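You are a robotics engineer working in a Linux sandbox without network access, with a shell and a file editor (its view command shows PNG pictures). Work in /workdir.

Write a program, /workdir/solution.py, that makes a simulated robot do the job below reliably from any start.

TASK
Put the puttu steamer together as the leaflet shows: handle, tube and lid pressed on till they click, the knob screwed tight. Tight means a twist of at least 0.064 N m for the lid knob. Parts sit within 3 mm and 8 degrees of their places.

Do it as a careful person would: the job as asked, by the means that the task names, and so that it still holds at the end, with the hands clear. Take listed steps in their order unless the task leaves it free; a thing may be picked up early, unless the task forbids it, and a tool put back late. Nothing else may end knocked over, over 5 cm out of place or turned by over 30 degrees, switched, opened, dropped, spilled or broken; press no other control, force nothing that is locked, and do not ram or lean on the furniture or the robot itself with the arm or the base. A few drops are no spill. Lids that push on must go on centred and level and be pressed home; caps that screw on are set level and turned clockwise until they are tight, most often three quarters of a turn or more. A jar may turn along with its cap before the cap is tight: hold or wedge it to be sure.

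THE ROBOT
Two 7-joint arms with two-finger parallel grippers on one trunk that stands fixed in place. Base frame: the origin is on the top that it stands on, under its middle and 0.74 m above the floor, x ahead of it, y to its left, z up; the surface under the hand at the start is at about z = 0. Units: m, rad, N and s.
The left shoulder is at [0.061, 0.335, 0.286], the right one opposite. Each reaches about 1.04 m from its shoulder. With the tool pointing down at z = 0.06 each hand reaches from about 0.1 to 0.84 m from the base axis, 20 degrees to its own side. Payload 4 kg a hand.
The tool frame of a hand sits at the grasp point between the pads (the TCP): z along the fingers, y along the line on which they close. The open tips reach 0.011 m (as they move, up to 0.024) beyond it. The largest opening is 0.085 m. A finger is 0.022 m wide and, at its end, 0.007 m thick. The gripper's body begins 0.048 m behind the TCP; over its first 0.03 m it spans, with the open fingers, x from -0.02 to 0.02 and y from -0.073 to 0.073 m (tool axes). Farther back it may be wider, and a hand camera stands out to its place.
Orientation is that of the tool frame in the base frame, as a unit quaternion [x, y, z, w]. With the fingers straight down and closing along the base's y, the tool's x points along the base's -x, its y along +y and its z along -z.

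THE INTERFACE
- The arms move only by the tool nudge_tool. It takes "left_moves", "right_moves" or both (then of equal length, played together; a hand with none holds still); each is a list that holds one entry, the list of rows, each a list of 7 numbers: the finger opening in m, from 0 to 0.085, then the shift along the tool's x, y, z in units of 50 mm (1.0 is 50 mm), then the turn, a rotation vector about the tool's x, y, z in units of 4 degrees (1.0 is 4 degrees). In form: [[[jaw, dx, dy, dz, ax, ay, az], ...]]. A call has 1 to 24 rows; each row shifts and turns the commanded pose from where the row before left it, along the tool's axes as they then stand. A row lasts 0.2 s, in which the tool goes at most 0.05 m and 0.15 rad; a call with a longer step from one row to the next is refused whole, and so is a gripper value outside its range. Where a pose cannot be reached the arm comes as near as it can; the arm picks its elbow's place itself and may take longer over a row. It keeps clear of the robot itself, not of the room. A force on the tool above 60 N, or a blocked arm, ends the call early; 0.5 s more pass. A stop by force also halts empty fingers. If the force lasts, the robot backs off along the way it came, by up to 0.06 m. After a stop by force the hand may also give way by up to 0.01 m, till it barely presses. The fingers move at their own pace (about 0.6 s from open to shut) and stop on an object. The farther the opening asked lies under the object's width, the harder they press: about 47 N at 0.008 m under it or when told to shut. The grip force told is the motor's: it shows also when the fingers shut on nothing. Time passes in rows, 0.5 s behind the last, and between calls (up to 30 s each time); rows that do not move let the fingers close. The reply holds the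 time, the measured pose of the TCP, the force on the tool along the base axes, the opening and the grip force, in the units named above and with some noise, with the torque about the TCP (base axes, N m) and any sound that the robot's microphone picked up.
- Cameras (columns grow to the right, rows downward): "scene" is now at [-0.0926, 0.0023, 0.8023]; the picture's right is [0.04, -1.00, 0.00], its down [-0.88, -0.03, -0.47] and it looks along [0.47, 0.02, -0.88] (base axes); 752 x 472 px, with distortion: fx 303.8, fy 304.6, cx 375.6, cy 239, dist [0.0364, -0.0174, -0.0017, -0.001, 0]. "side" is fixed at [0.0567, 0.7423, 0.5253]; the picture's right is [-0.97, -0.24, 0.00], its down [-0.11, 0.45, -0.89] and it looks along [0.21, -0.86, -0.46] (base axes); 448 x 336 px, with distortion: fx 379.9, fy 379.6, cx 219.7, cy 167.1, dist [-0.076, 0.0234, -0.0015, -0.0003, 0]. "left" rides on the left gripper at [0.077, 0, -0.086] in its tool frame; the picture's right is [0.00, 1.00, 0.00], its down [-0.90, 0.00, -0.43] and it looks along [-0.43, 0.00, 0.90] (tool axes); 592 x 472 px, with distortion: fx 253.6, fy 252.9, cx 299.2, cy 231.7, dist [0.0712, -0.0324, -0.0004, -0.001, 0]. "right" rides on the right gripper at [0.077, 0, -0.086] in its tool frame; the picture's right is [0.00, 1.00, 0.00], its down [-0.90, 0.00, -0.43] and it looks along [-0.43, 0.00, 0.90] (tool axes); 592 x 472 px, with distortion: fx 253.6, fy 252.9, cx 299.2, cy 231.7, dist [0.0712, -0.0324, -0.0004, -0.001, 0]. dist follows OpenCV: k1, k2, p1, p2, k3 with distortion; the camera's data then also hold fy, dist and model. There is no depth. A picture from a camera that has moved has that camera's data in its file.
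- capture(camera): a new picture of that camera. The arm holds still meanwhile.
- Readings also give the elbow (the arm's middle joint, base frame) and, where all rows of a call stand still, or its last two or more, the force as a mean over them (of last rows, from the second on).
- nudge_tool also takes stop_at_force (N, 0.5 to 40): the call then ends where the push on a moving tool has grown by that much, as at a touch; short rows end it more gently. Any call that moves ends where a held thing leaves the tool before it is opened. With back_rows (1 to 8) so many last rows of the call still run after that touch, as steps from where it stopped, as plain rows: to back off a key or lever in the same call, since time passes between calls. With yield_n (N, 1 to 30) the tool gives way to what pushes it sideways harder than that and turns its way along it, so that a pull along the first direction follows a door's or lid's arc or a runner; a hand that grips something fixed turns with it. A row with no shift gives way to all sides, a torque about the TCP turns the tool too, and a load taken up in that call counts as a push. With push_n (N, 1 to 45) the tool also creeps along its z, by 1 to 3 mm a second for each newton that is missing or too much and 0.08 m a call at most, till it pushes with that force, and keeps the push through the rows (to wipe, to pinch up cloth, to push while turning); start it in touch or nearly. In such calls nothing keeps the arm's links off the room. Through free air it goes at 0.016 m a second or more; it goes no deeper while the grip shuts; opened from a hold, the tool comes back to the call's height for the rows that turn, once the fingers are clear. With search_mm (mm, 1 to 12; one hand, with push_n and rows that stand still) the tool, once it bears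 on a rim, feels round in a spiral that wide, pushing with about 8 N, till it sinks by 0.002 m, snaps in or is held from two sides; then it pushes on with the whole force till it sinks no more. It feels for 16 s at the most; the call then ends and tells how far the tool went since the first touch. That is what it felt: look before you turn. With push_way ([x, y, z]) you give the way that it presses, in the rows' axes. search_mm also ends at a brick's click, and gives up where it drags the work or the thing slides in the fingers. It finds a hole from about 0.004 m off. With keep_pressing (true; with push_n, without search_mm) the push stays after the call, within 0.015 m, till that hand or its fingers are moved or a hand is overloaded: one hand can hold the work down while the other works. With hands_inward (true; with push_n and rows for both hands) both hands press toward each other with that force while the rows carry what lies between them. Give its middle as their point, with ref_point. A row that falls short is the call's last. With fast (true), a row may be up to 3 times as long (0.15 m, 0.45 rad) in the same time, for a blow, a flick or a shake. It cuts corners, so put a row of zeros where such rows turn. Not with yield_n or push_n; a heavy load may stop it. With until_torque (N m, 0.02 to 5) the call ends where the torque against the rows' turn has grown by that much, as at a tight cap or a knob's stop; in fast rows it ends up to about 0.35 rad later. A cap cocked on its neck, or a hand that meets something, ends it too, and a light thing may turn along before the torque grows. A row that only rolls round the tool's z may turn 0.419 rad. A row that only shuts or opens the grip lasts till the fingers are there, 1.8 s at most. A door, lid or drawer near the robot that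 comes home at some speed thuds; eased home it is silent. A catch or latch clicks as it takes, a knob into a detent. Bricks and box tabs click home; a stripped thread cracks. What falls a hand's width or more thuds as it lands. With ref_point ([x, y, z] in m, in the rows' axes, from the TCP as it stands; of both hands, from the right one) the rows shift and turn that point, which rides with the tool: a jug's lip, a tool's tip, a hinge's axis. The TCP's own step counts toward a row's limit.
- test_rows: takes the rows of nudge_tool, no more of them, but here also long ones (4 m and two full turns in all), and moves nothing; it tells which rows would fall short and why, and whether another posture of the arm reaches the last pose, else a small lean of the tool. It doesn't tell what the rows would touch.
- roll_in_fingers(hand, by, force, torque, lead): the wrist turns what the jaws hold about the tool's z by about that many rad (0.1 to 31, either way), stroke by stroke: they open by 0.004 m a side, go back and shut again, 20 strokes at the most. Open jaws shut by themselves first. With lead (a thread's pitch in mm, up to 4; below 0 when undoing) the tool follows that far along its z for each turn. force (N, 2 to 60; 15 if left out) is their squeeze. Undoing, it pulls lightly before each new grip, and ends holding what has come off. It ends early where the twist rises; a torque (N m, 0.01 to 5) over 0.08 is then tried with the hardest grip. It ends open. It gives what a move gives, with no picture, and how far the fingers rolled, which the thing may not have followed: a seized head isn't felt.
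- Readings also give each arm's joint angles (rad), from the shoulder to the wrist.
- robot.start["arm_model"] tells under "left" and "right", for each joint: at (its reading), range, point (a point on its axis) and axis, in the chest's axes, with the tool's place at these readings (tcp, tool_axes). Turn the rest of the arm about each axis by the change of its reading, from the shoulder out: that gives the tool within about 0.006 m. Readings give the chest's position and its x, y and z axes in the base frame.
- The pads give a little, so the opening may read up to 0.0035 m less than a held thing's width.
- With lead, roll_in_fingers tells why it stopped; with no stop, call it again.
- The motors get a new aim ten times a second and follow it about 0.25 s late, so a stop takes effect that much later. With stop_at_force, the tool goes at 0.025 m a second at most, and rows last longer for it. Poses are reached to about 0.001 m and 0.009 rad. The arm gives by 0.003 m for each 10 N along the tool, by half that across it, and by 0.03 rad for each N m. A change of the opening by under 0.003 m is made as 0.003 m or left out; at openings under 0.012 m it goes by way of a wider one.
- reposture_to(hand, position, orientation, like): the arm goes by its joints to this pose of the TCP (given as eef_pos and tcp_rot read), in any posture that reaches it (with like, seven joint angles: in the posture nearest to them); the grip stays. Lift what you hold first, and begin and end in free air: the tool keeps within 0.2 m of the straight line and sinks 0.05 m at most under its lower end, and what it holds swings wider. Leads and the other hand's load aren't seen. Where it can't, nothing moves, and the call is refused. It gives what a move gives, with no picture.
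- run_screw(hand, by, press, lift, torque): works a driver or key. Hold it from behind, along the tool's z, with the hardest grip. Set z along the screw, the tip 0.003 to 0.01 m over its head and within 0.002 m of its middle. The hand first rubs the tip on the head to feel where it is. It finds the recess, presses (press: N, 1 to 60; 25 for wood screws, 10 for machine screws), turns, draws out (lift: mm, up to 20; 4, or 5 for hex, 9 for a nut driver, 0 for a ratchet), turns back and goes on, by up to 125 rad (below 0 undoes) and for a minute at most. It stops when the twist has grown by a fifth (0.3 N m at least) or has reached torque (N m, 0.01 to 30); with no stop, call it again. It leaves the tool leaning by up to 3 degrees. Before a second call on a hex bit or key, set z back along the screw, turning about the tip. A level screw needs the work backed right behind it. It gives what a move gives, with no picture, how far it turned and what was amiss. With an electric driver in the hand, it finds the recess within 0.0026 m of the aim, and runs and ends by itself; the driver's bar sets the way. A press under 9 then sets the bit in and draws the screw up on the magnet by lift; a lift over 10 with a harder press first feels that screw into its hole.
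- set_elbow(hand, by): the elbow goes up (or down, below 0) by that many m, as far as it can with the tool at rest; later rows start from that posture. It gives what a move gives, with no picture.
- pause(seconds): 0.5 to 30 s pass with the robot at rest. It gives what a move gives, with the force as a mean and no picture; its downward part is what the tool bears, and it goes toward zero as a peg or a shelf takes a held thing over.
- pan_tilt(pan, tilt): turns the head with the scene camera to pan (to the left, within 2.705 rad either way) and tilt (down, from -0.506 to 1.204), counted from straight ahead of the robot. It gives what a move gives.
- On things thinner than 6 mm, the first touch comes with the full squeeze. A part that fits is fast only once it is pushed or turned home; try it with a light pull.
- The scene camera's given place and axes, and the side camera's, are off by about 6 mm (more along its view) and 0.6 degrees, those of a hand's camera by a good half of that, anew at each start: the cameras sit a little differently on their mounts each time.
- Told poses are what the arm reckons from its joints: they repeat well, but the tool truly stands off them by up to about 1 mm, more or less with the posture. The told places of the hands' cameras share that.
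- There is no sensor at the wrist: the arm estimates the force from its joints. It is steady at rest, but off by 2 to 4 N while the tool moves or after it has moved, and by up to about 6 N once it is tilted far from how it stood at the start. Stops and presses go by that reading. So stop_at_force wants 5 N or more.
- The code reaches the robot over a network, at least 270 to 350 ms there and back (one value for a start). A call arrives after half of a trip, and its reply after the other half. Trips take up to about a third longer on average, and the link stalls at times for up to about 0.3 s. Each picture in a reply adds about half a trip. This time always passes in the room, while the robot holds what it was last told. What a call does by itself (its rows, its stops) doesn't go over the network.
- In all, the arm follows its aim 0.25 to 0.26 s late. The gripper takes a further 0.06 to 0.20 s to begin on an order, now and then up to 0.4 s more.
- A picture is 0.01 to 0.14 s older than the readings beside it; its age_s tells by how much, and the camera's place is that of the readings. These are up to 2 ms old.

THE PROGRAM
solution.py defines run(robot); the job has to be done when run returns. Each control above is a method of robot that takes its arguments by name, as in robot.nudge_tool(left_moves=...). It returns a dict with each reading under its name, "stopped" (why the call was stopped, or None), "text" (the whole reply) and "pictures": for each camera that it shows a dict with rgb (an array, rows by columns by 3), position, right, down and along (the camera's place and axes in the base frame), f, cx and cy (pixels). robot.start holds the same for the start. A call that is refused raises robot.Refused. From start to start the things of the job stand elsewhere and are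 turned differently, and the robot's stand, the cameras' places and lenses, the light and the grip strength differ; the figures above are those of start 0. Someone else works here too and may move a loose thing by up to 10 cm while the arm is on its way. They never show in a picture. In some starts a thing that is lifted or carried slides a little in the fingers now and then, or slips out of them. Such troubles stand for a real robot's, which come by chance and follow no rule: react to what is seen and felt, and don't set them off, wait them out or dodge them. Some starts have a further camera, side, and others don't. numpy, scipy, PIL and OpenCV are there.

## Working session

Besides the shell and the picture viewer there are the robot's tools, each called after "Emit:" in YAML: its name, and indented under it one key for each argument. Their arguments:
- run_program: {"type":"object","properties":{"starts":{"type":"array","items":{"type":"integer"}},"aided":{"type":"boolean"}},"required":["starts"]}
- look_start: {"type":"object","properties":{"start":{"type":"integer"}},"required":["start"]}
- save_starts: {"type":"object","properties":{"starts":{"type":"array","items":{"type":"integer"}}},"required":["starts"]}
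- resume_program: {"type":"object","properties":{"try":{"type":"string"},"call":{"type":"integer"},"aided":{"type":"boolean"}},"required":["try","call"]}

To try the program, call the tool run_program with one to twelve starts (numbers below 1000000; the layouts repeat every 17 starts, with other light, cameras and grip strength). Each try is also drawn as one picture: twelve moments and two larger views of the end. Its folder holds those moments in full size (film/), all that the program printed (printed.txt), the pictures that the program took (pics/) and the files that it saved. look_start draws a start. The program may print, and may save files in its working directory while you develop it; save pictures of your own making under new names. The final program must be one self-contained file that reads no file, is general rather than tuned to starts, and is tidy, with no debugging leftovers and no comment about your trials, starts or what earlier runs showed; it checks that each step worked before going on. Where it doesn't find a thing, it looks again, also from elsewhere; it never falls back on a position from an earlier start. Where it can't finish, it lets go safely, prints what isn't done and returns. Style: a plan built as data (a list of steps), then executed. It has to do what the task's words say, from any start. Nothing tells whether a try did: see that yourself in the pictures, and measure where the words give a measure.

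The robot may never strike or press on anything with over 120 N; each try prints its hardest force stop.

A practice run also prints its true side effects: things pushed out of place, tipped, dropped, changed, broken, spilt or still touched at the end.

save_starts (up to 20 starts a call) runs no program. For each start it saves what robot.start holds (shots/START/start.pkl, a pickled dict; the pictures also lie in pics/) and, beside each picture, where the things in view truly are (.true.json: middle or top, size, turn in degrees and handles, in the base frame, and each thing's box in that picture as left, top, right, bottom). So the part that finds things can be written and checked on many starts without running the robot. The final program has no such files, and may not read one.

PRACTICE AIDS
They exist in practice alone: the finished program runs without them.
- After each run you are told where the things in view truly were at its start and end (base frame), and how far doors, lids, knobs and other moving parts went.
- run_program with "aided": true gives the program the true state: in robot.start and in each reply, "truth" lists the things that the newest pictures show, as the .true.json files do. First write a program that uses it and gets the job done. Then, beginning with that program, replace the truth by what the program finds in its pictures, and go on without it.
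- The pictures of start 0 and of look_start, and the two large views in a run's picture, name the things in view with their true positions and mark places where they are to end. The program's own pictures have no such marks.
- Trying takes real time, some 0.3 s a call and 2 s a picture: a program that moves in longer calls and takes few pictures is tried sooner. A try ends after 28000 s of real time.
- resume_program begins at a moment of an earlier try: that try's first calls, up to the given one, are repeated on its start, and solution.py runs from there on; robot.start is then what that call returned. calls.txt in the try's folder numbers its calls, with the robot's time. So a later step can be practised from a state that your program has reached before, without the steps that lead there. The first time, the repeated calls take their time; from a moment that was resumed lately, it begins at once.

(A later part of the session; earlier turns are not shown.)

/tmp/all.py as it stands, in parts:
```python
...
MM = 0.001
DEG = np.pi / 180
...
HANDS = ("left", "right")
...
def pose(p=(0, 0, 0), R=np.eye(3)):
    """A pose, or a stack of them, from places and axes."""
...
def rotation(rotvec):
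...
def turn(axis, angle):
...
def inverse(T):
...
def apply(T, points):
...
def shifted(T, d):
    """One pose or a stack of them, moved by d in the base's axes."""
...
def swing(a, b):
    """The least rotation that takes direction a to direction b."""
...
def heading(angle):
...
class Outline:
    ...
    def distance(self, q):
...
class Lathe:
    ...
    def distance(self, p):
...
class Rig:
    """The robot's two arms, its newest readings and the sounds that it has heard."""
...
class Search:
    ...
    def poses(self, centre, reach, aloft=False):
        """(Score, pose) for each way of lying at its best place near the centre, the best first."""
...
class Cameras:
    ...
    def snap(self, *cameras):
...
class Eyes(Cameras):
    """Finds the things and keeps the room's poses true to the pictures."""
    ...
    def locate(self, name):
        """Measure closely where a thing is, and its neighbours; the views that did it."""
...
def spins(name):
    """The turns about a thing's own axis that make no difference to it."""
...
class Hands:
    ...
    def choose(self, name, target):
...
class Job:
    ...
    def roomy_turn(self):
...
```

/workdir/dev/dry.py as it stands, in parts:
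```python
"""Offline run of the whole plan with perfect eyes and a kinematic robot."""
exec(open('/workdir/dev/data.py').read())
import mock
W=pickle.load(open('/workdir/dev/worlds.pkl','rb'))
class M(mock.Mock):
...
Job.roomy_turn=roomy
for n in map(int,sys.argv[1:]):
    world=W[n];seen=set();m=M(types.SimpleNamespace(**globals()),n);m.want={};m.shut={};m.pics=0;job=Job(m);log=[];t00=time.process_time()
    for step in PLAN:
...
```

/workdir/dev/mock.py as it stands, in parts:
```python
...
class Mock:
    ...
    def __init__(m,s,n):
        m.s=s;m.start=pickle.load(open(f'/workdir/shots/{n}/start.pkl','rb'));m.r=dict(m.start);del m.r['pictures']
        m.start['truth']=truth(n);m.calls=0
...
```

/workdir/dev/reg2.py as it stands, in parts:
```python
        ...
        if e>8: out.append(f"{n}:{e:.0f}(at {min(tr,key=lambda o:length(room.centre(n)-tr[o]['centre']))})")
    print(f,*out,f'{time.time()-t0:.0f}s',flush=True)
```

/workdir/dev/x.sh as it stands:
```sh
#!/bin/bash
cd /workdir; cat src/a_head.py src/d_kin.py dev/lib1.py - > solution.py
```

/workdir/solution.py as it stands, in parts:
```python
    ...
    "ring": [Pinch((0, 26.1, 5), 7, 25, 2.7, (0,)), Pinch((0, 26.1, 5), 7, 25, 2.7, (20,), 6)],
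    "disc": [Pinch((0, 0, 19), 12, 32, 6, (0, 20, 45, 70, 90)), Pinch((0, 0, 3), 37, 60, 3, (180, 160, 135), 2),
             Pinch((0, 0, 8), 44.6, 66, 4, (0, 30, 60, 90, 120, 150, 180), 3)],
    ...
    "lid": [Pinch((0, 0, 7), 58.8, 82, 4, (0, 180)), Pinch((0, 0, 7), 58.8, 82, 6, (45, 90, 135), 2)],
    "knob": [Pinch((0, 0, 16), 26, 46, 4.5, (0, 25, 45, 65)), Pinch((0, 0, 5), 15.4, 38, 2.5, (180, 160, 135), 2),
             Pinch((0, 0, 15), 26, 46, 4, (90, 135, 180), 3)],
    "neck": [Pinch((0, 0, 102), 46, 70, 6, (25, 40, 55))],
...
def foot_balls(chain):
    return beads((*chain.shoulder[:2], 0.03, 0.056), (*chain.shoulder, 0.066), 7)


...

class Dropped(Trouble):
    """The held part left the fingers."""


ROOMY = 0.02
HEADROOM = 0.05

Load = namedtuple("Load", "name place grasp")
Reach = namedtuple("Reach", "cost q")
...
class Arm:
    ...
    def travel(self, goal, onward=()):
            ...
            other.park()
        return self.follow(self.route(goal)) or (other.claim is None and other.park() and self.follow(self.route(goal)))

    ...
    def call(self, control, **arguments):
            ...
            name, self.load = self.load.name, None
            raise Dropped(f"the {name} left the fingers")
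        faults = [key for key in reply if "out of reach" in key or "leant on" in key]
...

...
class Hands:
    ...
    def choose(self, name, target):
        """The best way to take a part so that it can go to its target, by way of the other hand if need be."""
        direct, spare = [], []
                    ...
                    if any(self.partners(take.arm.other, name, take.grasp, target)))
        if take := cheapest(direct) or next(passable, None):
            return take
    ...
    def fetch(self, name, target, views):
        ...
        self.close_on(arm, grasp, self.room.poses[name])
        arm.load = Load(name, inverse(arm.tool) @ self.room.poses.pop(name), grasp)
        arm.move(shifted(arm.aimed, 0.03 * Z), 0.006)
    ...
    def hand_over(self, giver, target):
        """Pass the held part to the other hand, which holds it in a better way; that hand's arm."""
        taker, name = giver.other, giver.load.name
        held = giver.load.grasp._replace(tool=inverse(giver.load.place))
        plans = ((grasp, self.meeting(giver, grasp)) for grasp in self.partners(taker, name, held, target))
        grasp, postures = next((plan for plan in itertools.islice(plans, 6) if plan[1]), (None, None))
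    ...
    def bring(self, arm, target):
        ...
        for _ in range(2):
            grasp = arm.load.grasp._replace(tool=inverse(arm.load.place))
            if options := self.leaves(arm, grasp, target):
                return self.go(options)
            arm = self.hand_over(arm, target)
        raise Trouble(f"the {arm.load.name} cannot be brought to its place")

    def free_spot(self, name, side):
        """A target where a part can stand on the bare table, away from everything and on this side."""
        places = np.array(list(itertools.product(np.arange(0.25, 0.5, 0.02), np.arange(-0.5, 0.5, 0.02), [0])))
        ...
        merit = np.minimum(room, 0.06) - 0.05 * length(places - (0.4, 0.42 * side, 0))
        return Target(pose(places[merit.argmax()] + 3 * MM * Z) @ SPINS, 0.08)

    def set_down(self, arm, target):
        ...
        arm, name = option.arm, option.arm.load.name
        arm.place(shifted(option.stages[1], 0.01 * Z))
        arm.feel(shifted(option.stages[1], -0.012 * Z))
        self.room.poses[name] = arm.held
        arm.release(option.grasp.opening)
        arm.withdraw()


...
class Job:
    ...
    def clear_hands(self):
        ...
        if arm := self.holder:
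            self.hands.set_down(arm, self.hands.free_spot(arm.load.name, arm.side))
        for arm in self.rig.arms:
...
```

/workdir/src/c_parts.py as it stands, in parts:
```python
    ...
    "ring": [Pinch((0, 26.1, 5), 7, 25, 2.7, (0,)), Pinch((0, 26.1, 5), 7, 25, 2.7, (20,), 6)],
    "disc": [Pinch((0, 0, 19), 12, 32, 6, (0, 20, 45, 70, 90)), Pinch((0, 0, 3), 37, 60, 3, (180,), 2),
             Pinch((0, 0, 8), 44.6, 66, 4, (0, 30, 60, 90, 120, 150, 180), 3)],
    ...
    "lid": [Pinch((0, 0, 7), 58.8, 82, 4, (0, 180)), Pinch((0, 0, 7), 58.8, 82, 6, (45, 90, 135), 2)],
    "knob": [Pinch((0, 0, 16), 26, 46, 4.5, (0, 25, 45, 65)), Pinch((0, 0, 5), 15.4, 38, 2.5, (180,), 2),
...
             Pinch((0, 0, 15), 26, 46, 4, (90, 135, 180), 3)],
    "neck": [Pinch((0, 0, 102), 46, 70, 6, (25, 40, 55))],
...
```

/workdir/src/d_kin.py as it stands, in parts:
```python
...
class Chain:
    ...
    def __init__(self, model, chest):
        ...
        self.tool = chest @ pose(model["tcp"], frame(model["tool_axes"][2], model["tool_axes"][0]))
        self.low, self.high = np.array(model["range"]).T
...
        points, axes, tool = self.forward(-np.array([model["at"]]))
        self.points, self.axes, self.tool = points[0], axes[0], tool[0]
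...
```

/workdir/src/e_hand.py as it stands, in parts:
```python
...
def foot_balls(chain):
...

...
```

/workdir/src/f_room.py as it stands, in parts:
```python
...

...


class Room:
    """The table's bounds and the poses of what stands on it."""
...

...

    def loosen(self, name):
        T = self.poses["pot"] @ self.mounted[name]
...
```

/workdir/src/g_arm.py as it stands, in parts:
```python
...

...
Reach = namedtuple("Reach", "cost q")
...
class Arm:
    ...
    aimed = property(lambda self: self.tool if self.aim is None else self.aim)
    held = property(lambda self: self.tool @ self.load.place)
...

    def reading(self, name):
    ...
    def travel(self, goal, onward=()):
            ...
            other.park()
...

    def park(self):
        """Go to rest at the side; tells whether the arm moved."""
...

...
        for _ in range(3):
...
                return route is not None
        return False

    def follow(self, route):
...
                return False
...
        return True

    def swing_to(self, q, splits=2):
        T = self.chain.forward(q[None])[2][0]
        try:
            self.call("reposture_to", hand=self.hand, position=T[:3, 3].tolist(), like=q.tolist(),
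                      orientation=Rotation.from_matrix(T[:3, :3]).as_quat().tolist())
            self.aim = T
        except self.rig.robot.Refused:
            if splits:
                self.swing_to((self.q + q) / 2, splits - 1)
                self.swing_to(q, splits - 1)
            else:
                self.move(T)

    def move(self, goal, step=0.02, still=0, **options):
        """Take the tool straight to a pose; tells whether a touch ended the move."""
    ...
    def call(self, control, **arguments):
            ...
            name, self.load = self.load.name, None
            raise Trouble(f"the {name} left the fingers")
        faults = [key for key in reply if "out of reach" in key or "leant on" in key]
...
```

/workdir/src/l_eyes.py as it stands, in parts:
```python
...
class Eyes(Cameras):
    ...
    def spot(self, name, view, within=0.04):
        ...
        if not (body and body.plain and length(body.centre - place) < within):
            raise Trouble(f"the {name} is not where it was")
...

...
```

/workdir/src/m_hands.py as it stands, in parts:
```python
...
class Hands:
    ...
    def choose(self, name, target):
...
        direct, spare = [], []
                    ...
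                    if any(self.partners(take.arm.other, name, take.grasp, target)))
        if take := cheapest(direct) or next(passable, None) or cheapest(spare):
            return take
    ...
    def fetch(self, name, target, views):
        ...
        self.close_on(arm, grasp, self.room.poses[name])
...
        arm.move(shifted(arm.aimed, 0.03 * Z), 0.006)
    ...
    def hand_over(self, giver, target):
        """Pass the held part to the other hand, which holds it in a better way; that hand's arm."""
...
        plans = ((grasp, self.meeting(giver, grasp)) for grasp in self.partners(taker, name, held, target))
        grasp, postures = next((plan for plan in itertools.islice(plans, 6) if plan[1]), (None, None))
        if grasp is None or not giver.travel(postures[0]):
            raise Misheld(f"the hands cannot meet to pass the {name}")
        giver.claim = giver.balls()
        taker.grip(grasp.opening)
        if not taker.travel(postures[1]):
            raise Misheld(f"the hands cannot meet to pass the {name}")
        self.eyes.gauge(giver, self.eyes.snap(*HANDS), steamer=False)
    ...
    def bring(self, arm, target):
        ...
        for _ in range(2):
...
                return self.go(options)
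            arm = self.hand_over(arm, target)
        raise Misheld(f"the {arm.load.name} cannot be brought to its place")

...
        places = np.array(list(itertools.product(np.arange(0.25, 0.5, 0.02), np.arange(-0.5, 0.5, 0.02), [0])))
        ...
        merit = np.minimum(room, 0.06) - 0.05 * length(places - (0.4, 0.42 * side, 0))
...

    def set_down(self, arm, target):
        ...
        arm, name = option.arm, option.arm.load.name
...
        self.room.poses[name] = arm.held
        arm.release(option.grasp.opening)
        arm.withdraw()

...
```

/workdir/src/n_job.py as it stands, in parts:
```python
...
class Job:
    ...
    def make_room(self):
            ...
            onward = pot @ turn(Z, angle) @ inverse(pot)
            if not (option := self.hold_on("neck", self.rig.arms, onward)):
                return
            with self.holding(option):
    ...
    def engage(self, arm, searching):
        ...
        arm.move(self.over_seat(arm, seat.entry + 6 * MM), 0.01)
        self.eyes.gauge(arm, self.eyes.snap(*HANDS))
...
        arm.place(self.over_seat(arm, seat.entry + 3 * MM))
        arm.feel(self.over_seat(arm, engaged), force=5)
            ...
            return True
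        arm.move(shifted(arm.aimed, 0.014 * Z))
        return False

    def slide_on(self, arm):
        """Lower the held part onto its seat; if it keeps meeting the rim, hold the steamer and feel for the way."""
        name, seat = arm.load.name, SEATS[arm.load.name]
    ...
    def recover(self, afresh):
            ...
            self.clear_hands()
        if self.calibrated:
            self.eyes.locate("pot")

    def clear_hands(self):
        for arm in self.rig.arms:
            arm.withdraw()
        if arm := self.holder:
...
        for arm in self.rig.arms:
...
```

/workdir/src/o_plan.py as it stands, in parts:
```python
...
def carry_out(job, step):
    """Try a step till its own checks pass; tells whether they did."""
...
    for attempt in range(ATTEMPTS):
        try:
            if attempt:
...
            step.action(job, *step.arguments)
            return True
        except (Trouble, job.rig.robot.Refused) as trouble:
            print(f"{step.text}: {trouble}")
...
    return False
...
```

```bash
cd /workdir; git status >/dev/null 2>&1; grep -c loosen src/*.py | grep -v ':0'; PYTHONPATH=dev python - <<'E'
from sub import *
# shoulder range
sub('src/d_kin.py','''        self.low, self.high = np.array(model["range"]).T
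''','''        self.low, self.high = np.array(model["range"]).T
        self.low[1] = -0.8  # with the shoulder leant farther back, the arm picks postures of its own
''')
# routes are planned anew when the arm takes another posture
cut('src/g_arm.py','''        return self.follow(self.route(goal)) or (other.claim''','''    def move(self, goal''','''        return self.cross(goal) or (other.claim is None and other.park() and self.cross(goal))

    def park(self):
        """Go to rest at the side; tells whether the arm moved."""
        return abs(self.q - self.rest).max() > 0.05 and self.cross(self.rest)

    def cross(self, goal):
        """Follow a route to a posture, planning anew if the arm strays from it; tells whether it got there."""
        for _ in range(3):
            route = self.route(goal)
            if route is None or self.follow(route):
                return route is not None
        return False

    def follow(self, route):
        stops = [route[0], *(q for a, b in itertools.pairwise(route)
                             for q in np.linspace(a, b, 2 + int(abs(b - a).max() / 0.9))[1:])]
        for here, there in itertools.pairwise(stops):
            if abs(self.q - here).max() > 0.4:
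                return False
            self.swing_to(there)
        return True

    def swing_to(self, q, splits=2):
        T = self.chain.forward(q[None])[2][0]
        try:
            self.call("reposture_to", hand=self.hand, position=T[:3, 3].tolist(), like=q.tolist(),
                      orientation=Rotation.from_matrix(T[:3, :3]).as_quat().tolist())
            self.aim = T
        except self.rig.robot.Refused:
            if splits:
                self.swing_to((self.q + q) / 2, splits - 1)
                self.swing_to(q, splits - 1)
            else:
                self.move(T)

''')
sub('src/g_arm.py','''class Dropped(Trouble):
    """The held part left the fingers."""


''','')
sub('src/g_arm.py','raise Dropped(','raise Trouble(')
sub('src/f_room.py','''class Room:''','''class Misheld(Trouble):
    """The held part cannot go to its place as it sits in the fingers."""


class Room:''')
sub('src/g_arm.py','''Load = namedtuple("Load", "name place grasp")''','''Load = namedtuple("Load", "name place grasp lay", defaults=(np.eye(3),))''')
sub('src/g_arm.py','''    held = property(lambda self: self.tool @ self.load.place)
''','''    held = property(lambda self: self.tool @ self.load.place)
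    grasp = property(lambda self: self.load.grasp._replace(tool=inverse(self.load.place)))
''')
# round parts keep their spin
sub('src/f_room.py','''    def loosen(self, name):''','''    def note(self, name, T):
        """Take a better pose of a thing; a round part keeps its turn about its own axis, which does not show."""
        old = self.poses[name][:3, :3]
        self.poses[name] = pose(T[:3, 3], swing(old[:, 2], T[:3, 2]) @ old) if name in ROUND else T

    def loosen(self, name):''')
sub('src/l_eyes.py','''            raise Trouble(f"the {name} is not where it was")
        self.room.poses[name] = body.T''','''            raise Trouble(f"the {name} is not where it was")
        self.room.note(name, body.T)''')
sub('src/l_eyes.py','''            raise Trouble(f"the {name} is not where it was")
        room.poses[name] = body.T''','''            raise Trouble(f"the {name} is not where it was")
        room.note(name, body.T)''')
# pinches
sub('src/c_parts.py','Pinch((0, 0, 3), 37, 60, 3, (180, 160, 135), 2),','Pinch((0, 0, 3), 37, 60, 3, (180,), 2),')
sub('src/c_parts.py','''Pinch((0, 0, 5), 15.4, 38, 2.5, (180, 160, 135), 2),
             Pinch((0, 0, 15), 26, 46, 4, (90, 135, 180), 3)],''','''Pinch((0, 0, 5), 15.4, 38, 2.5, (180,), 2),
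             Pinch((0, 0, -1), 15.4, 38, 6, (160,), 3), Pinch((0, 0, -7), 15.4, 38, 11, (135,), 4),
             Pinch((0, 0, 15), 26, 46, 4, (90, 135, 180), 3)],''')
sub('src/e_hand.py','''    return beads((*chain.shoulder[:2], 0.03, 0.056), (*chain.shoulder, 0.066), 7)''','''    x, y, z = chain.shoulder
    return np.vstack([beads((x, y, 0, 0.049), (x, y, 0.15, 0.05), 6), beads((x, y, 0.19, 0.06), (x, y, z, 0.066), 3)])''')
# hands
sub('src/m_hands.py','''        """The best way to take a part so that it can go to its target, by way of the other hand if need be."""''','''        """The best way to take a part: to its target, else to the other hand, else only to a better spot."""''')
sub('src/m_hands.py','next(passable, None):','next(passable, None) or cheapest(spare):')
sub('src/m_hands.py','''        arm.load = Load(name, inverse(arm.tool) @ self.room.poses.pop(name), grasp)''','''        T = self.room.poses.pop(name)
        arm.load = Load(name, inverse(arm.tool) @ T, grasp, T[:3, :3])''')
sub('src/m_hands.py','''        taker, name = giver.other, giver.load.name
        held = giver.load.grasp._replace(tool=inverse(giver.load.place))
''','''        taker, name, held = giver.other, giver.load.name, giver.grasp
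''')
sub('src/m_hands.py','''        if grasp is None or not giver.travel(postures[0]):
            raise Trouble(''','''        if grasp is None or not giver.travel(postures[0]):
            raise Misheld(''')
sub('src/m_hands.py','''        if not taker.travel(postures[1]):
            raise Trouble(''','''        if not taker.travel(postures[1]):
            raise Misheld(''')
sub('src/m_hands.py','''            grasp = arm.load.grasp._replace(tool=inverse(arm.load.place))
            if options := self.leaves(arm, grasp, target):''','''            if options := self.leaves(arm, arm.grasp, target):''')
sub('src/m_hands.py','''        raise Trouble(f"the {arm.load.name} cannot be brought''','''        raise Misheld(f"the {arm.load.name} cannot be brought''')
sub('src/m_hands.py','''    def free_spot(self, name, side):
        """A target where a part can stand on the bare table, away from everything and on this side."""''','''    def free_spot(self, name, side, lay=np.eye(3)):
        """A target where a part can lie in this way on the bare table, away from everything and on this side."""''')
sub('src/m_hands.py','''        return Target(pose(places[merit.argmax()] + 3 * MM * Z) @ SPINS, 0.08)
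''','''        under = np.r_[(lay @ SHAPES[name].centre)[:2], (SHAPES[name].points @ lay[2]).min()]
        return Target(pose(places[merit.argmax()] + 7 * MM * Z) @ SPINS @ pose(-under, lay), 0.08)
''')
sub('src/m_hands.py','''        arm.place(shifted(option.stages[1], 0.01 * Z))
        arm.feel(shifted(option.stages[1], -0.012 * Z))
        self.room.poses[name] = arm.held
        arm.release(option.grasp.opening)
        arm.withdraw()
''','''        arm.place(shifted(option.stages[1], 0.006 * Z))
        arm.feel(shifted(option.stages[1], -0.016 * Z))
        self.room.poses[name] = arm.held
        arm.release(option.grasp.opening)
        arm.withdraw()

    def put_aside(self, arm):
        """Set the held part down on a free spot: upright if this hand can do that, else as it lay."""
        targets = [self.free_spot(arm.load.name, side, lay)
                   for lay in (np.eye(3), arm.load.lay) for side in (arm.side, 0, -arm.side)]
        self.set_down(arm, next((target for target in targets if self.leaves(arm, arm.grasp, target)), targets[0]))
''')
# job
sub('src/n_job.py','''            self.hands.set_down(arm, self.hands.free_spot(arm.load.name, arm.side))''','''            self.hands.put_aside(arm)''')
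sub('src/n_job.py','''        self.eyes.gauge(arm, self.eyes.snap(*HANDS))
        arm.place(self.over_seat(arm, seat.entry + 3 * MM))''','''        self.eyes.gauge(arm, self.eyes.snap(*HANDS))
        if arm.hand_room(self.over_seat(arm, passed)[None], arm.bulk(False), self.rig.fixed)[0] < 0.5 * MM:
            raise Misheld(f"the {name} sits too deep in the fingers")
        arm.place(self.over_seat(arm, seat.entry + 3 * MM))''')
sub('src/n_job.py','''            if not (option := self.hold_on("neck", self.rig.arms, onward)):
                raise Trouble("no hand can turn the pot")''','''            if not (option := self.hold_on("neck", self.rig.arms, onward)):
                return''')
sub('src/o_plan.py','''    for attempt in range(ATTEMPTS):
        try:
            if attempt:
                job.recover(afresh=attempt % 3 == 0)
            step.action(job, *step.arguments)
            return True
        except (Trouble, job.rig.robot.Refused) as trouble:
            print(f"{step.text}: {trouble}")''','''    misheld = False
    for attempt in range(ATTEMPTS):
        try:
            if attempt:
                job.recover(afresh=misheld or attempt % 3 == 0)
            step.action(job, *step.arguments)
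            return True
        except (Trouble, job.rig.robot.Refused) as trouble:
            print(f"{step.text}: {trouble}")
            misheld = isinstance(trouble, Misheld)''')
E
cat dev/sub.py; sed -n '/def travel/,/def swing_to/p' src/g_arm.py; export OMP_NUM_THREADS=1 OPENBLAS_NUM_THREADS=1; python /tmp/a.py >/dev/null 2>&1; grep -n "Dropped" src/*.py dev/*.py | head
```

```text
src/f_room.py:1
src/n_job.py:1
def sub(f,a,b,n=1):
    f='/workdir/src/'+f+'.py' if '/' not in f else f
    s=open(f).read();assert s.count(a)==n,(f,a,s.count(a));open(f,'w').write(s.replace(a,b))
def cut(f,a,b,new):
    """replace from the start of a up to (not including) b"""
    f='/workdir/src/'+f+'.py' if '/' not in f else f
    s=open(f).read();assert s.count(a)==1,(f,a,s.count(a));i=s.index(a);j=len(s) if b is None else s.index(b,i+1);open(f,'w').write(s[:i]+new+s[j:])
    def travel(self, goal, onward=()):
        """Go by the joints to a posture, if there is a way; the other arm makes room, also for the onward poses."""
        other = self.other
        if other.claim is None and apart(self.sweep(goal, onward, self.bulk()), other.balls()).min() < 0.05:
            other.park()
        return self.cross(goal) or (other.claim is None and other.park() and self.cross(goal))

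    def park(self):
        """Go to rest at the side; tells whether the arm moved."""
        return abs(self.q - self.rest).max() > 0.05 and self.cross(self.rest)

    def cross(self, goal):
        """Follow a route to a posture, planning anew if the arm strays from it; tells whether it got there."""
        for _ in range(3):
            route = self.route(goal)
            if route is None or self.follow(route):
                return route is not None
        return False

    def follow(self, route):
        stops = [route[0], *(q for a, b in itertools.pairwise(route)
                             for q in np.linspace(a, b, 2 + int(abs(b - a).max() / 0.9))[1:])]
        for here, there in itertools.pairwise(stops):
            if abs(self.q - here).max() > 0.4:
                return False
            self.swing_to(there)
        return True

    def swing_to(self, q, splits=2):
```

```bash
cd /workdir; PYTHONPATH=dev python - <<'E'
from sub import *
sub('src/n_job.py','''        if arm.hand_room(self.over_seat(arm, passed)[None], arm.bulk(False), self.rig.fixed)[0] < 0.5 * MM:
            raise Misheld(f"the {name} sits too deep in the fingers")
''','')
sub('src/n_job.py','''        arm.move(shifted(arm.aimed, 0.014 * Z))
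        return False
''','''        arm.move(shifted(arm.aimed, 0.014 * Z))
        if name == "ring" and apply(arm.grasp.tool, fingertip(arm.width) * Z)[2] < 0:
            raise Misheld("the fingertips stand out under the ring")
        return False
''')
sub('src/n_job.py','''        if self.calibrated:
            self.eyes.locate("pot")
''','''        if self.calibrated:
            self.eyes.locate("pot")
            if not (self.holder or self.room.mounted or "handle" not in self.room.poses):
                self.make_room()
''')
sub('src/n_job.py','''            if not (self.holder or self.room.mounted or "handle" not in self.room.poses):''','''            if not (self.holder or self.room.mounted):''')
sub('dev/dry.py','''for n in map(int,sys.argv[1:]):
    world=W[n];seen''','''def displace(room,name,rng):
    for _ in range(200):
        T=shifted(room.poses[name],heading(rng.uniform(0,6.3))*rng.uniform(0.05,0.1));sh=room.shape(name);P=apply(T,sh.points)
        if all(s.distance(apply(inverse(U),P)).min()>(0.008 if o!='board' else 0 if name=='pot' else -1) for o,s,U in room.things(but=(name,))) and apart(np.c_[P,0*P[:,0]],job.rig.fixed).min()>0.01:
            room.poses[name]=T;log.append(f'MOVED {name} to {T[:2,3]}');return
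_w=Eyes.watch_seat
def watch(self,arm):
    if seed and not moved:
        moved.append(1);displace(self.room,'pot',np.random.default_rng(seed));raise Trouble('pot moved')
    _w(self,arm)
Eyes.watch_seat=watch
for n in map(int,sys.argv[1:]):
    seed,n=n//100*n,n%100;moved=[];ATTEMPTS=4 if seed else 2
    world=W[n];seen''')
E
export OMP_NUM_THREADS=1 OPENBLAS_NUM_THREADS=1; (timeout 560 python dev/dry.py 0 1 2 3 4 5 6 7 8 > /tmp/f1 2>&1 &  timeout 560 python dev/dry.py 9 10 11 12 13 14 15 16 > /tmp/f2 2>&1; wait); cat /tmp/f1 /tmp/f2 | cut -c1-520
```

```text
0 [tube 0s] turn0 l:w26 lean0 tilt0 [handle 1s] r:w46 lean25 tilt25 [handle 1s] l:w7 lean0 tilt0 [ring 1s] [ring 1s] r:w12 lean0 tilt0 [disc 1s] l:w52 lean60 tilt35 [tube 1s] [tube 0s] r:w60 lean0 tilt0 [sleeve 1s] [tube 0s] r:w59 lean0 tilt0 [lid 1s] [lid 0s] l:w26 lean0 tilt0 [knob 1s] r:w52 lean70 tilt70 l:w26 lean0 tilt0 [knob 1s] | calls 333 pics 104 sim 614 cpu 11
1 [tube 0s] turn0 r:w26 lean0 tilt0 [handle 1s] l:w46 lean25 tilt25 [handle 1s] l:w7 lean0 tilt0 [ring 2s] [ring 1s] l:w12 lean0 tilt0 [disc 2s] l:w52 lean60 tilt33 [tube 1s] [tube 1s] r:w60 lean0 tilt11 [sleeve 1s] [tube 0s] r:w59 lean0 tilt0 [lid 3s] [lid 0s] l:w15 lean180 tilt0 r:w26 lean0 tilt90 [knob 2s] l:w52 lean70 tilt70 r:w26 lean0 tilt0 [knob 1s] | calls 339 pics 108 sim 633 cpu 17
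2 [tube 0s] turn35 r:w46 lean25 tilt25 turn0 r:w26 lean20 tilt20 [handle 1s] l:w46 lean25 tilt25 [handle 1s] l:w7 lean0 tilt0 [ring 3s] [ring 0s] l:w12 lean0 tilt0 [disc 1s] l:w52 lean90 tilt22 [tube 1s] [tube 1s] l:w60 lean0 tilt15 [sleeve 1s] [tube 0s] l:w59 lean0 tilt0 [lid 3s] [lid 0s] r:w26 lean0 tilt0 [knob 1s] l:w52 lean70 tilt70 r:w26 lean0 tilt0 [knob 1s] | calls 333 pics 107 sim 620 cpu 16
3 [tube 0s] turn0 r:w26 lean20 tilt20 [handle 1s] l:w46 lean25 tilt25 [handle 1s] l:w7 lean0 tilt0 [ring 3s] [ring 1s] r:w12 lean0 tilt0 [disc 1s] r:w52 lean60 tilt32 [tube 1s] [tube 0s] r:w60 lean25 tilt25 [sleeve 1s] [tube 0s] r:w59 lean0 tilt0 [lid 3s] [lid 0s] l:w26 lean0 tilt0 [knob 1s] r:w52 lean70 tilt70 l:w26 lean0 tilt0 [knob 1s] | calls 327 pics 104 sim 615 cpu 16
4 [tube 0s] turn15 r:w46 lean25 tilt25 turn0 r:w22 lean45 tilt38 l:w26 lean20 tilt30 [handle 2s] r:w46 lean40 tilt40 [handle 1s] r:w7 lean0 tilt0 [ring 1s] [ring 1s] r:w12 lean20 tilt11 [disc 1s] l:w52 lean60 tilt38 [tube 1s] [tube 0s] r:w60 lean0 tilt0 [sleeve 1s] [tube 0s] r:w59 lean0 tilt22 [lid 1s] [lid 0s] l:w26 lean0 tilt0 [knob 3s] r:w52 lean70 tilt70 l:w26 lean0 tilt0 [knob 1s] | calls 352 pics 111 sim 650 cpu 15
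5 [tube 0s] turn-25 l:w46 lean25 tilt25 turn0 l:w26 lean0 tilt0 [handle 1s] l:w46 lean25 tilt25 [handle 1s] r:w7 lean0 tilt17 [ring 2s] [ring 1s] r:w12 lean20 tilt20 [disc 1s] l:w52 lean75 tilt37 [tube 2s] [tube 1s] l:w60 lean0 tilt0 [sleeve 2s] [tube 0s] r:w59 lean45 tilt36 [lid 1s] [lid 0s] r:w26 lean0 tilt0 [knob 1s] l:w52 lean70 tilt70 r:w26 lean0 tilt0 [knob 1s] | calls 367 pics 107 sim 711 cpu 15
6 l:w52 lean60 tilt32 [tube 0s] turn0 l:w26 lean0 tilt0 [handle 1s] r:w46 lean25 tilt25 [handle 1s] r:w7 lean0 tilt17 [ring 1s] [ring 1s] l:w12 lean0 tilt0 [disc 1s] r:w52 lean60 tilt60 [tube 1s] [tube 0s] r:w60 lean0 tilt0 [sleeve 3s] [tube 0s] r:w59 lean45 tilt45 [lid 1s] [lid 0s] l:w26 lean0 tilt7 [knob 1s] r:w52 lean70 tilt70 l:w26 lean0 tilt0 [knob 1s] | calls 351 pics 106 sim 653 cpu 14
7 [tube 0s] turn0 l:w26 lean0 tilt11 [handle 1s] l:w46 lean25 tilt25 [handle 1s] l:w7 lean0 tilt0 [ring 1s] [ring 1s] l:w12 lean0 tilt0 [disc 1s] l:w52 lean60 tilt34 [tube 1s] [tube 0s] r:w60 lean0 tilt0 [sleeve 3s] [tube 0s] r:w59 lean45 tilt32 [lid 1s] [lid 0s] l:w26 lean0 tilt0 [knob 1s] r:w52 lean70 tilt70 l:w26 lean0 tilt0 [knob 1s] | calls 312 pics 104 sim 563 cpu 13
8 [tube 0s] turn-30 r:w46 lean25 tilt25 turn0 l:w26 lean0 tilt0 [handle 3s] r:w46 lean25 tilt25 [handle 1s] l:w7 lean0 tilt18 [ring 1s] [ring 1s] l:w12 lean0 tilt0 [disc 1s] l:w52 lean60 tilt33 [tube 1s] [tube 0s] r:w60 lean0 tilt0 [sleeve 1s] [tube 0s] r:w59 lean0 tilt13 [lid 1s] [lid 0s] l:w15 lean160 tilt20 r:w26 lean0 tilt70 [knob 1s] l:w52 lean70 tilt70 r:w26 lean0 tilt0 [knob 1s] | calls 364 pics 111 sim 680 cpu 14
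9 [tube 0s] turn-70 l:w46 lean25 tilt25 turn-20 l:w46 lean25 tilt25 turn0 l:w26 lean0 tilt0 [handle 5s] l:w46 lean25 tilt25 [handle 1s] l:w7 lean0 tilt0 [ring 1s] [ring 0s] r:w12 lean0 tilt0 [disc 1s] r:w52 lean60 tilt30 [tube 1s] [tube 0s] l:w60 lean0 tilt0 [sleeve 4s] [tube 0s] l:w59 lean0 tilt0 [lid 3s] [lid 0s] l:w26 lean0 tilt0 [knob 1s] r:w52 lean70 tilt70 l:w26 lean0 tilt0 [knob 2s] | calls 359 pics 110 sim 655 cpu 22
10 [tube 0s] turn40 r:w46 lean25 tilt25 turn0 l:w26 lean0 tilt0 [handle 2s] l:w46 lean25 tilt25 [handle 1s] r:w7 lean0 tilt0 [ring 1s] [ring 1s] r:w12 lean0 tilt0 [disc 1s] l:w52 lean60 tilt34 [tube 1s] [tube 0s] r:w60 lean0 tilt20 [sleeve 3s] [tube 0s] r:w59 lean0 tilt18 [lid 1s] [lid 0s] r:w26 lean0 tilt0 [knob 1s] l:w52 lean70 tilt70 r:w26 lean0 tilt0 [knob 1s] | calls 337 pics 107 sim 623 cpu 15
11 [tube 0s] turn-20 r:w46 lean25 tilt25 turn0 l:w26 lean0 tilt0 [handle 1s] r:w46 lean25 tilt25 [handle 1s] r:w7 lean0 tilt20 [ring 1s] [ring 1s] r:w12 lean0 tilt0 [disc 1s] l:w52 lean75 tilt25 [tube 1s] [tube 0s] r:w60 lean0 tilt17 [sleeve 2s] [tube 0s] r:w59 lean0 tilt0 [lid 2s] [lid 1s] r:w26 lean25 tilt29 [knob 1s] l:w52 lean70 tilt70 r:w26 lean0 tilt0 [knob 1s] | calls 353 pics 107 sim 666 cpu 14
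12 [tube 0s] turn10 l:w26 lean0 tilt0 [handle 5s] r:w46 lean25 tilt25 [handle 1s] r:w7 lean0 tilt0 [ring 1s] [ring 0s] l:w12 lean20 tilt40 [disc 3s] l:w52 lean75 tilt24 [tube 1s] [tube 0s] l:w60 lean0 tilt0 [sleeve 1s] [tube 0s] l:w59 lean0 tilt0 [lid 1s] [lid 0s] l:w26 lean0 tilt0 [knob 3s] l:w52 lean70 tilt70 r:w26 lean0 tilt0 [knob 2s] | calls 355 pics 104 sim 710 cpu 21
13 [tube 0s] turn-5 l:w26 lean20 tilt20 [handle 1s] l:w46 lean40 tilt40 [handle 1s] l:w7 lean0 tilt19 [ring 3s] [ring 1s] r:w12 lean0 tilt0 [disc 1s] l:w52 lean60 tilt39 [tube 1s] [tube 0s] r:w60 lean0 tilt0 [sleeve 3s] [tube 0s] r:w59 lean0 tilt0 [lid 1s] [lid 0s] l:w26 lean0 tilt0 [knob 3s] r:w52 lean70 tilt70 l:w26 lean0 tilt0 [knob 1s] | calls 321 pics 104 sim 591 cpu 17
14 [tube 0s] turn0 l:w26 lean20 tilt20 [handle 1s] r:w46 lean25 tilt25 [handle 1s] l:w7 lean0 tilt0 [ring 3s] [ring 1s] l:w12 lean20 tilt20 [disc 1s] l:w52 lean25 tilt66 [tube 1s] [tube 0s] l:w60 lean0 tilt0 [sleeve 1s] [tube 0s] r:w59 lean45 tilt26 [lid 1s] [lid 1s] r:w26 lean25 tilt39 [knob 2s] l:w52 lean70 tilt70 r:w26 lean0 tilt0 [knob 1s] | calls 339 pics 104 sim 646 cpu 16
15 [tube 0s] turn0 l:w26 lean0 tilt0 [handle 1s] r:w46 lean25 tilt25 [handle 1s] r:w7 lean0 tilt0 [ring 4s] [ring 1s] r:w12 lean0 tilt0 [disc 1s] r:w52 lean75 tilt19 [tube 1s] [tube 0s] r:w60 lean0 tilt16 [sleeve 6s] [tube 0s] r:w59 lean0 tilt16 [lid 3s] [lid 0s] l:w26 lean0 tilt0 [knob 1s] r:w52 lean70 tilt70 l:w26 lean0 tilt0 [knob 1s] | calls 317 pics 104 sim 585 cpu 21
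16 [tube 0s] turn-25 l:w46 lean25 tilt25 turn0 l:w26 lean20 tilt13 [handle 5s] l:w46 lean25 tilt25 [handle 1s] r:w7 lean0 tilt0 [ring 5s] [ring 3s] l:w12 lean20 tilt21 [disc 1s] l:w52 lean60 tilt30 [tube 1s] [tube 0s] r:w60 lean0 tilt0 [sleeve 1s] [tube 0s] r:w59 lean0 tilt0 [lid 1s] [lid 0s] l:w26 lean65 tilt4 [knob 1s] l:w52 lean70 tilt70 r:w26 lean0 tilt0 [knob 1s] | calls 355 pics 107 sim 674 cpu 23
```

```bash
cd /workdir; export OMP_NUM_THREADS=1 OPENBLAS_NUM_THREADS=1; (timeout 570 python dev/dry.py $(seq 100 116) > /tmp/f1 2>&1 &  timeout 570 python dev/dry.py $(seq 200 216) > /tmp/f2 2>&1; wait); cat /tmp/f1 /tmp/f2 | grep -v "pot moved" | sed -E 's/[lr]:w[0-9]+ lean[0-9]+ tilt[0-9]+ //g; s/\[[a-z]+ [0-9]s\] //g' | cut -c1-200
```

```text
0 turn0 MOVED pot to [ 0.28 -0.1 ] | calls 344 pics 106 sim 657 cpu 14
1 turn0 MOVED pot to [ 0.38 -0.12] | calls 346 pics 110 sim 653 cpu 16
2 turn35 turn0 MOVED pot to [ 0.27 -0.03] | calls 335 pics 109 sim 628 cpu 17
3 turn0 MOVED pot to [ 0.19 -0.02] | calls 336 pics 106 sim 647 cpu 12
4 turn15 turn0 MOVED pot to [ 0.34 -0.16] | calls 367 pics 113 sim 698 cpu 14
5 turn-25 turn0 MOVED pot to [0.25 0.16] | calls 377 pics 109 sim 737 cpu 21
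6 turn0 MOVED pot to [ 0.3 -0.1] | calls 356 pics 108 sim 666 cpu 14
7 turn0 MOVED pot to [0.3  0.01] | calls 336 pics 106 sim 637 cpu 23
8 turn-30 turn0 MOVED pot to [ 0.37 -0.14] | calls 371 pics 113 sim 705 cpu 18
press the handle on till it clicks: an arm finds no way
9 turn-70 turn-20 turn0 MOVED pot to [0.16 0.01] | calls 391 pics 115 sim 721 cpu 22
10 turn40 turn0 MOVED pot to [ 0.4 -0.1] | calls 351 pics 109 sim 656 cpu 13
11 turn-20 turn0 MOVED pot to [ 0.34 -0.04] | calls 358 pics 109 sim 677 cpu 15
set the gasket on the neck: no hand can get at the ring
set the gasket on the neck: no hand can get at the ring
set the gasket on the neck: no hand can get at the ring
set the gasket on the neck: no hand can get at the ring
12 turn10 MOVED pot to [0.32 0.06] FAILED | calls 130 pics 41 sim 315 cpu 7
13 turn-5 MOVED pot to [0.28 0.01] | calls 340 pics 106 sim 639 cpu 19
14 turn0 MOVED pot to [0.29 0.05] | calls 352 pics 106 sim 683 cpu 19
15 turn0 MOVED pot to [ 0.21 -0.08] | calls 342 pics 106 sim 659 cpu 13
16 turn-25 turn0 MOVED pot to [0.28 0.14] | calls 357 pics 109 sim 676 cpu 18
0 turn0 MOVED pot to [0.26 0.05] | calls 328 pics 106 sim 611 cpu 15
1 turn0 MOVED pot to [ 0.35 -0.13] | calls 353 pics 110 sim 668 cpu 17
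2 turn35 turn0 MOVED pot to [ 0.2  -0.03] | calls 317 pics 109 sim 580 cpu 18
3 turn0 MOVED pot to [ 0.26 -0.05] | calls 332 pics 106 sim 629 cpu 15
4 turn15 turn0 MOVED pot to [ 0.25 -0.12] | calls 363 pics 113 sim 684 cpu 14
5 turn-25 turn0 MOVED pot to [0.1  0.14] | calls 389 pics 113 sim 757 cpu 22
6 turn0 MOVED pot to [ 0.23 -0.17] | calls 356 pics 108 sim 679 cpu 13
7 turn0 MOVED pot to [0.27 0.09] | calls 320 pics 106 sim 595 cpu 15
8 turn-30 turn0 MOVED pot to [ 0.39 -0.07] | calls 389 pics 113 sim 743 cpu 14
set the handle on its tab: the hands cannot meet to pass the handle
set the handle on its tab: no hand can get at the handle
set the handle on its tab: no hand can get at the handle
9 turn-70 turn-20 turn0 MOVED pot to [0.21 0.12] turn-60 turn-10 turn-10 FAILED | calls 118 pics 32 sim 250 cpu 4
10 turn40 turn0 MOVED pot to [ 0.41 -0.07] | calls 345 pics 109 sim 644 cpu 11
11 turn-20 turn0 MOVED pot to [ 0.25 -0.15] | calls 355 pics 109 sim 682 cpu 20
press the handle on till it clicks: an arm finds no way
12 turn10 MOVED pot to [ 0.25 -0.06] | calls 379 pics 108 sim 752 cpu 23
13 turn-5 MOVED pot to [ 0.17 -0.03] | calls 331 pics 106 sim 621 cpu 16
14 turn0 MOVED pot to [0.25 0.04] | calls 339 pics 106 sim 658 cpu 14
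15 turn0 MOVED pot to [ 0.23 -0.09] | calls 346 pics 106 sim 661 cpu 14
16 turn-25 turn0 MOVED pot to [ 0.2  -0.01] | calls 348 pics 109 sim 657 cpu 24
```

```bash
cd /workdir; cat > dev/crowd.py <<'E'
exec(open('/workdir/dev/data.py').read())
import mock
W=pickle.load(open('/workdir/dev/worlds.pkl','rb'))
ORDER=['handle','ring','disc','tube','sleeve','lid','knob']
LAYS={'handle':[(0,0),(90,0),(180,0),(270,0)],'ring':[(0,0)],'disc':[(0,0),(136,0)],'tube':[(91,0)],'sleeve':[(0,0),(90,0)],'lid':[(0,0),(162,0)],'knob':[(0,0),(66,0),(180,0)]}
mode,seed,count=sys.argv[1],int(sys.argv[2]),int(sys.argv[3]);rng=np.random.default_rng(seed);stat={}
for it in range(count):
    n=rng.integers(17);w=W[n];name=ORDER[it%7]
    job=Job.__new__(Job);job.room=room=Room();job.rig=Rig(types.SimpleNamespace(start=pickle.load(open(f'/workdir/shots/{n}/start.pkl','rb'))),room);job.eyes=Eyes(job.rig);job.hands=Hands(job.rig,job.eyes)
    room.back,room.right,room.left=w['table'];room.boards=w['boards'];room.poses=dict(w['poses'])
    room.poses['pot']=room.poses['pot']@turn(Z,job.roomy_turn())
    for k in ORDER[:ORDER.index(name)]: room.mount(k,pose((SEATS[k].out,0,SEATS[k].home)))
    sh=SHAPES[name];c0=room.centre(name)
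    for _ in range(300):
        if mode=='move': R=room.poses[name][:3,:3] if name=='tube' else rotation(Z*rng.uniform(0,6.3));c=c0+heading(rng.uniform(0,6.3))*rng.uniform(0.04,0.1);lay=0
        else:
            lay=LAYS[name][rng.integers(len(LAYS[name]))][0];R=rotation(Z*rng.uniform(0,6.3))@rotation(X*lay*DEG);u=rng.random();c=u*c0+(1-u)*room.centre('pot')+rng.normal(0,0.05,3)
        z=-(sh.points@R[2]).min();T=pose(np.r_[(c-R@sh.centre)[:2],z],R)
        if any(SHAPES['board'].distance(apply(inverse(B),apply(T,sh.points))).min()<0 for B in room.boards): T=shifted(T,0.01*Z)
        P=apply(T,sh.points)
        if all(s.distance(apply(inverse(U),P)).min()>(0.005 if mode=='move' else 0) for o,s,U in room.things(but=(name,'board'))) and apart(np.c_[P,0*P[:,0]],job.rig.fixed).min()>0: break
    room.poses[name]=T;seat=SEATS[name]
    target=Target(room.seat(name,seat.loose+3*MM)@spins(name),seat.entry-seat.loose+0.04)
    t0=time.time()
    try: take=job.hands.choose(name,target);r='direct' if job.hands.leaves(take.arm,take.grasp,target) else 'pass' if any(job.hands.partners(take.arm.other,name,take.grasp,target)) else 'aside'
    except Trouble:
        r='NONE';near=sorted([(round(s.distance(apply(inverse(U),P)).min()*1e3),o) for o,s,U in room.things(but=(name,'board'))]+[(round(apart(np.c_[P,0*P[:,0]],job.rig.fixed).min()*1e3),'robot')])[:2]
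        print(n,name,lay,apply(T,sh.centre),near,f'{time.time()-t0:.0f}s',flush=True)
    stat.setdefault(name,[]).append(r)
for k,v in stat.items(): print(k,{r:v.count(r) for r in set(v)})
E
export OMP_NUM_THREADS=1 OPENBLAS_NUM_THREADS=1; (timeout 570 python dev/crowd.py move 1 280 > /tmp/f1 2>&1 &  timeout 570 python dev/crowd.py drop 2 280 > /tmp/f2 2>&1; wait); cat /tmp/f1; echo; cat /tmp/f2
```

```text
handle {'pass': 1, 'direct': 39}
ring {'direct': 40}
disc {'direct': 40}
tube {'direct': 40}
sleeve {'direct': 40}
lid {'direct': 40}
knob {'direct': 40}

14 handle 90 [0.07 0.04 0.01] [(11, 'robot'), (138, 'pot')] 0s
3 handle 90 [ 0.28 -0.14  0.01] [(3, 'pot'), (50, 'robot')] 0s
3 ring 0 [ 0.31 -0.06  0.  ] [(9, 'pot'), (50, 'robot')] 0s
13 knob 66 [ 0.26 -0.13  0.01] [(44, 'pot'), (50, 'robot')] 0s
11 ring 0 [ 0.3 -0.   0. ] [(3, 'pot'), (50, 'robot')] 0s
13 knob 180 [ 0.2  -0.08  0.01] [(4, 'pot'), (50, 'robot')] 0s
16 ring 0 [0.2  0.18 0.01] [(39, 'pot'), (50, 'robot')] 0s
13 disc 136 [ 0.19 -0.15  0.01] [(26, 'pot'), (50, 'robot')] 0s
8 knob 66 [ 0.14 -0.33  0.01] [(13, 'robot'), (239, 'pot')] 0s
15 handle 270 [ 0.36 -0.28  0.02] [(5, 'sleeve'), (12, 'knob')] 0s
3 handle 270 [ 0.28 -0.13  0.01] [(13, 'pot'), (50, 'robot')] 0s
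3 handle 270 [ 0.34 -0.21  0.01] [(9, 'knob'), (50, 'robot')] 0s
7 ring 0 [0.26 0.1  0.  ] [(1, 'pot'), (50, 'robot')] 0s
1 knob 180 [ 0.4  -0.12  0.01] [(18, 'pot'), (50, 'robot')] 0s
3 handle 180 [ 0.26 -0.26  0.02] [(18, 'knob'), (31, 'sleeve')] 0s
16 handle 180 [ 0.19 -0.01  0.01] [(0, 'pot'), (50, 'robot')] 0s
12 ring 0 [0.23 0.09 0.  ] [(10, 'pot'), (50, 'robot')] 0s
4 knob 66 [ 0.24 -0.15  0.01] [(13, 'pot'), (50, 'robot')] 0s
2 ring 0 [ 0.33 -0.16  0.  ] [(32, 'pot'), (50, 'robot')] 0s
15 ring 0 [0.36 0.   0.  ] [(36, 'pot'), (50, 'robot')] 0s
3 lid 162 [ 0.31 -0.04  0.01] [(9, 'pot'), (50, 'robot')] 0s
0 tube 91 [ 0.28 -0.12  0.03] [(8, 'pot'), (50, 'robot')] 0s
5 ring 0 [0.29 0.13 0.  ] [(11, 'pot'), (50, 'robot')] 0s
handle {'pass': 25, 'direct': 8, 'NONE': 7}
ring {'direct': 32, 'NONE': 8}
disc {'aside': 1, 'direct': 20, 'pass': 18, 'NONE': 1}
tube {'direct': 39, 'NONE': 1}
sleeve {'direct': 40}
lid {'direct': 25, 'pass': 14, 'NONE': 1}
knob {'direct': 22, 'pass': 13, 'NONE': 5}
```

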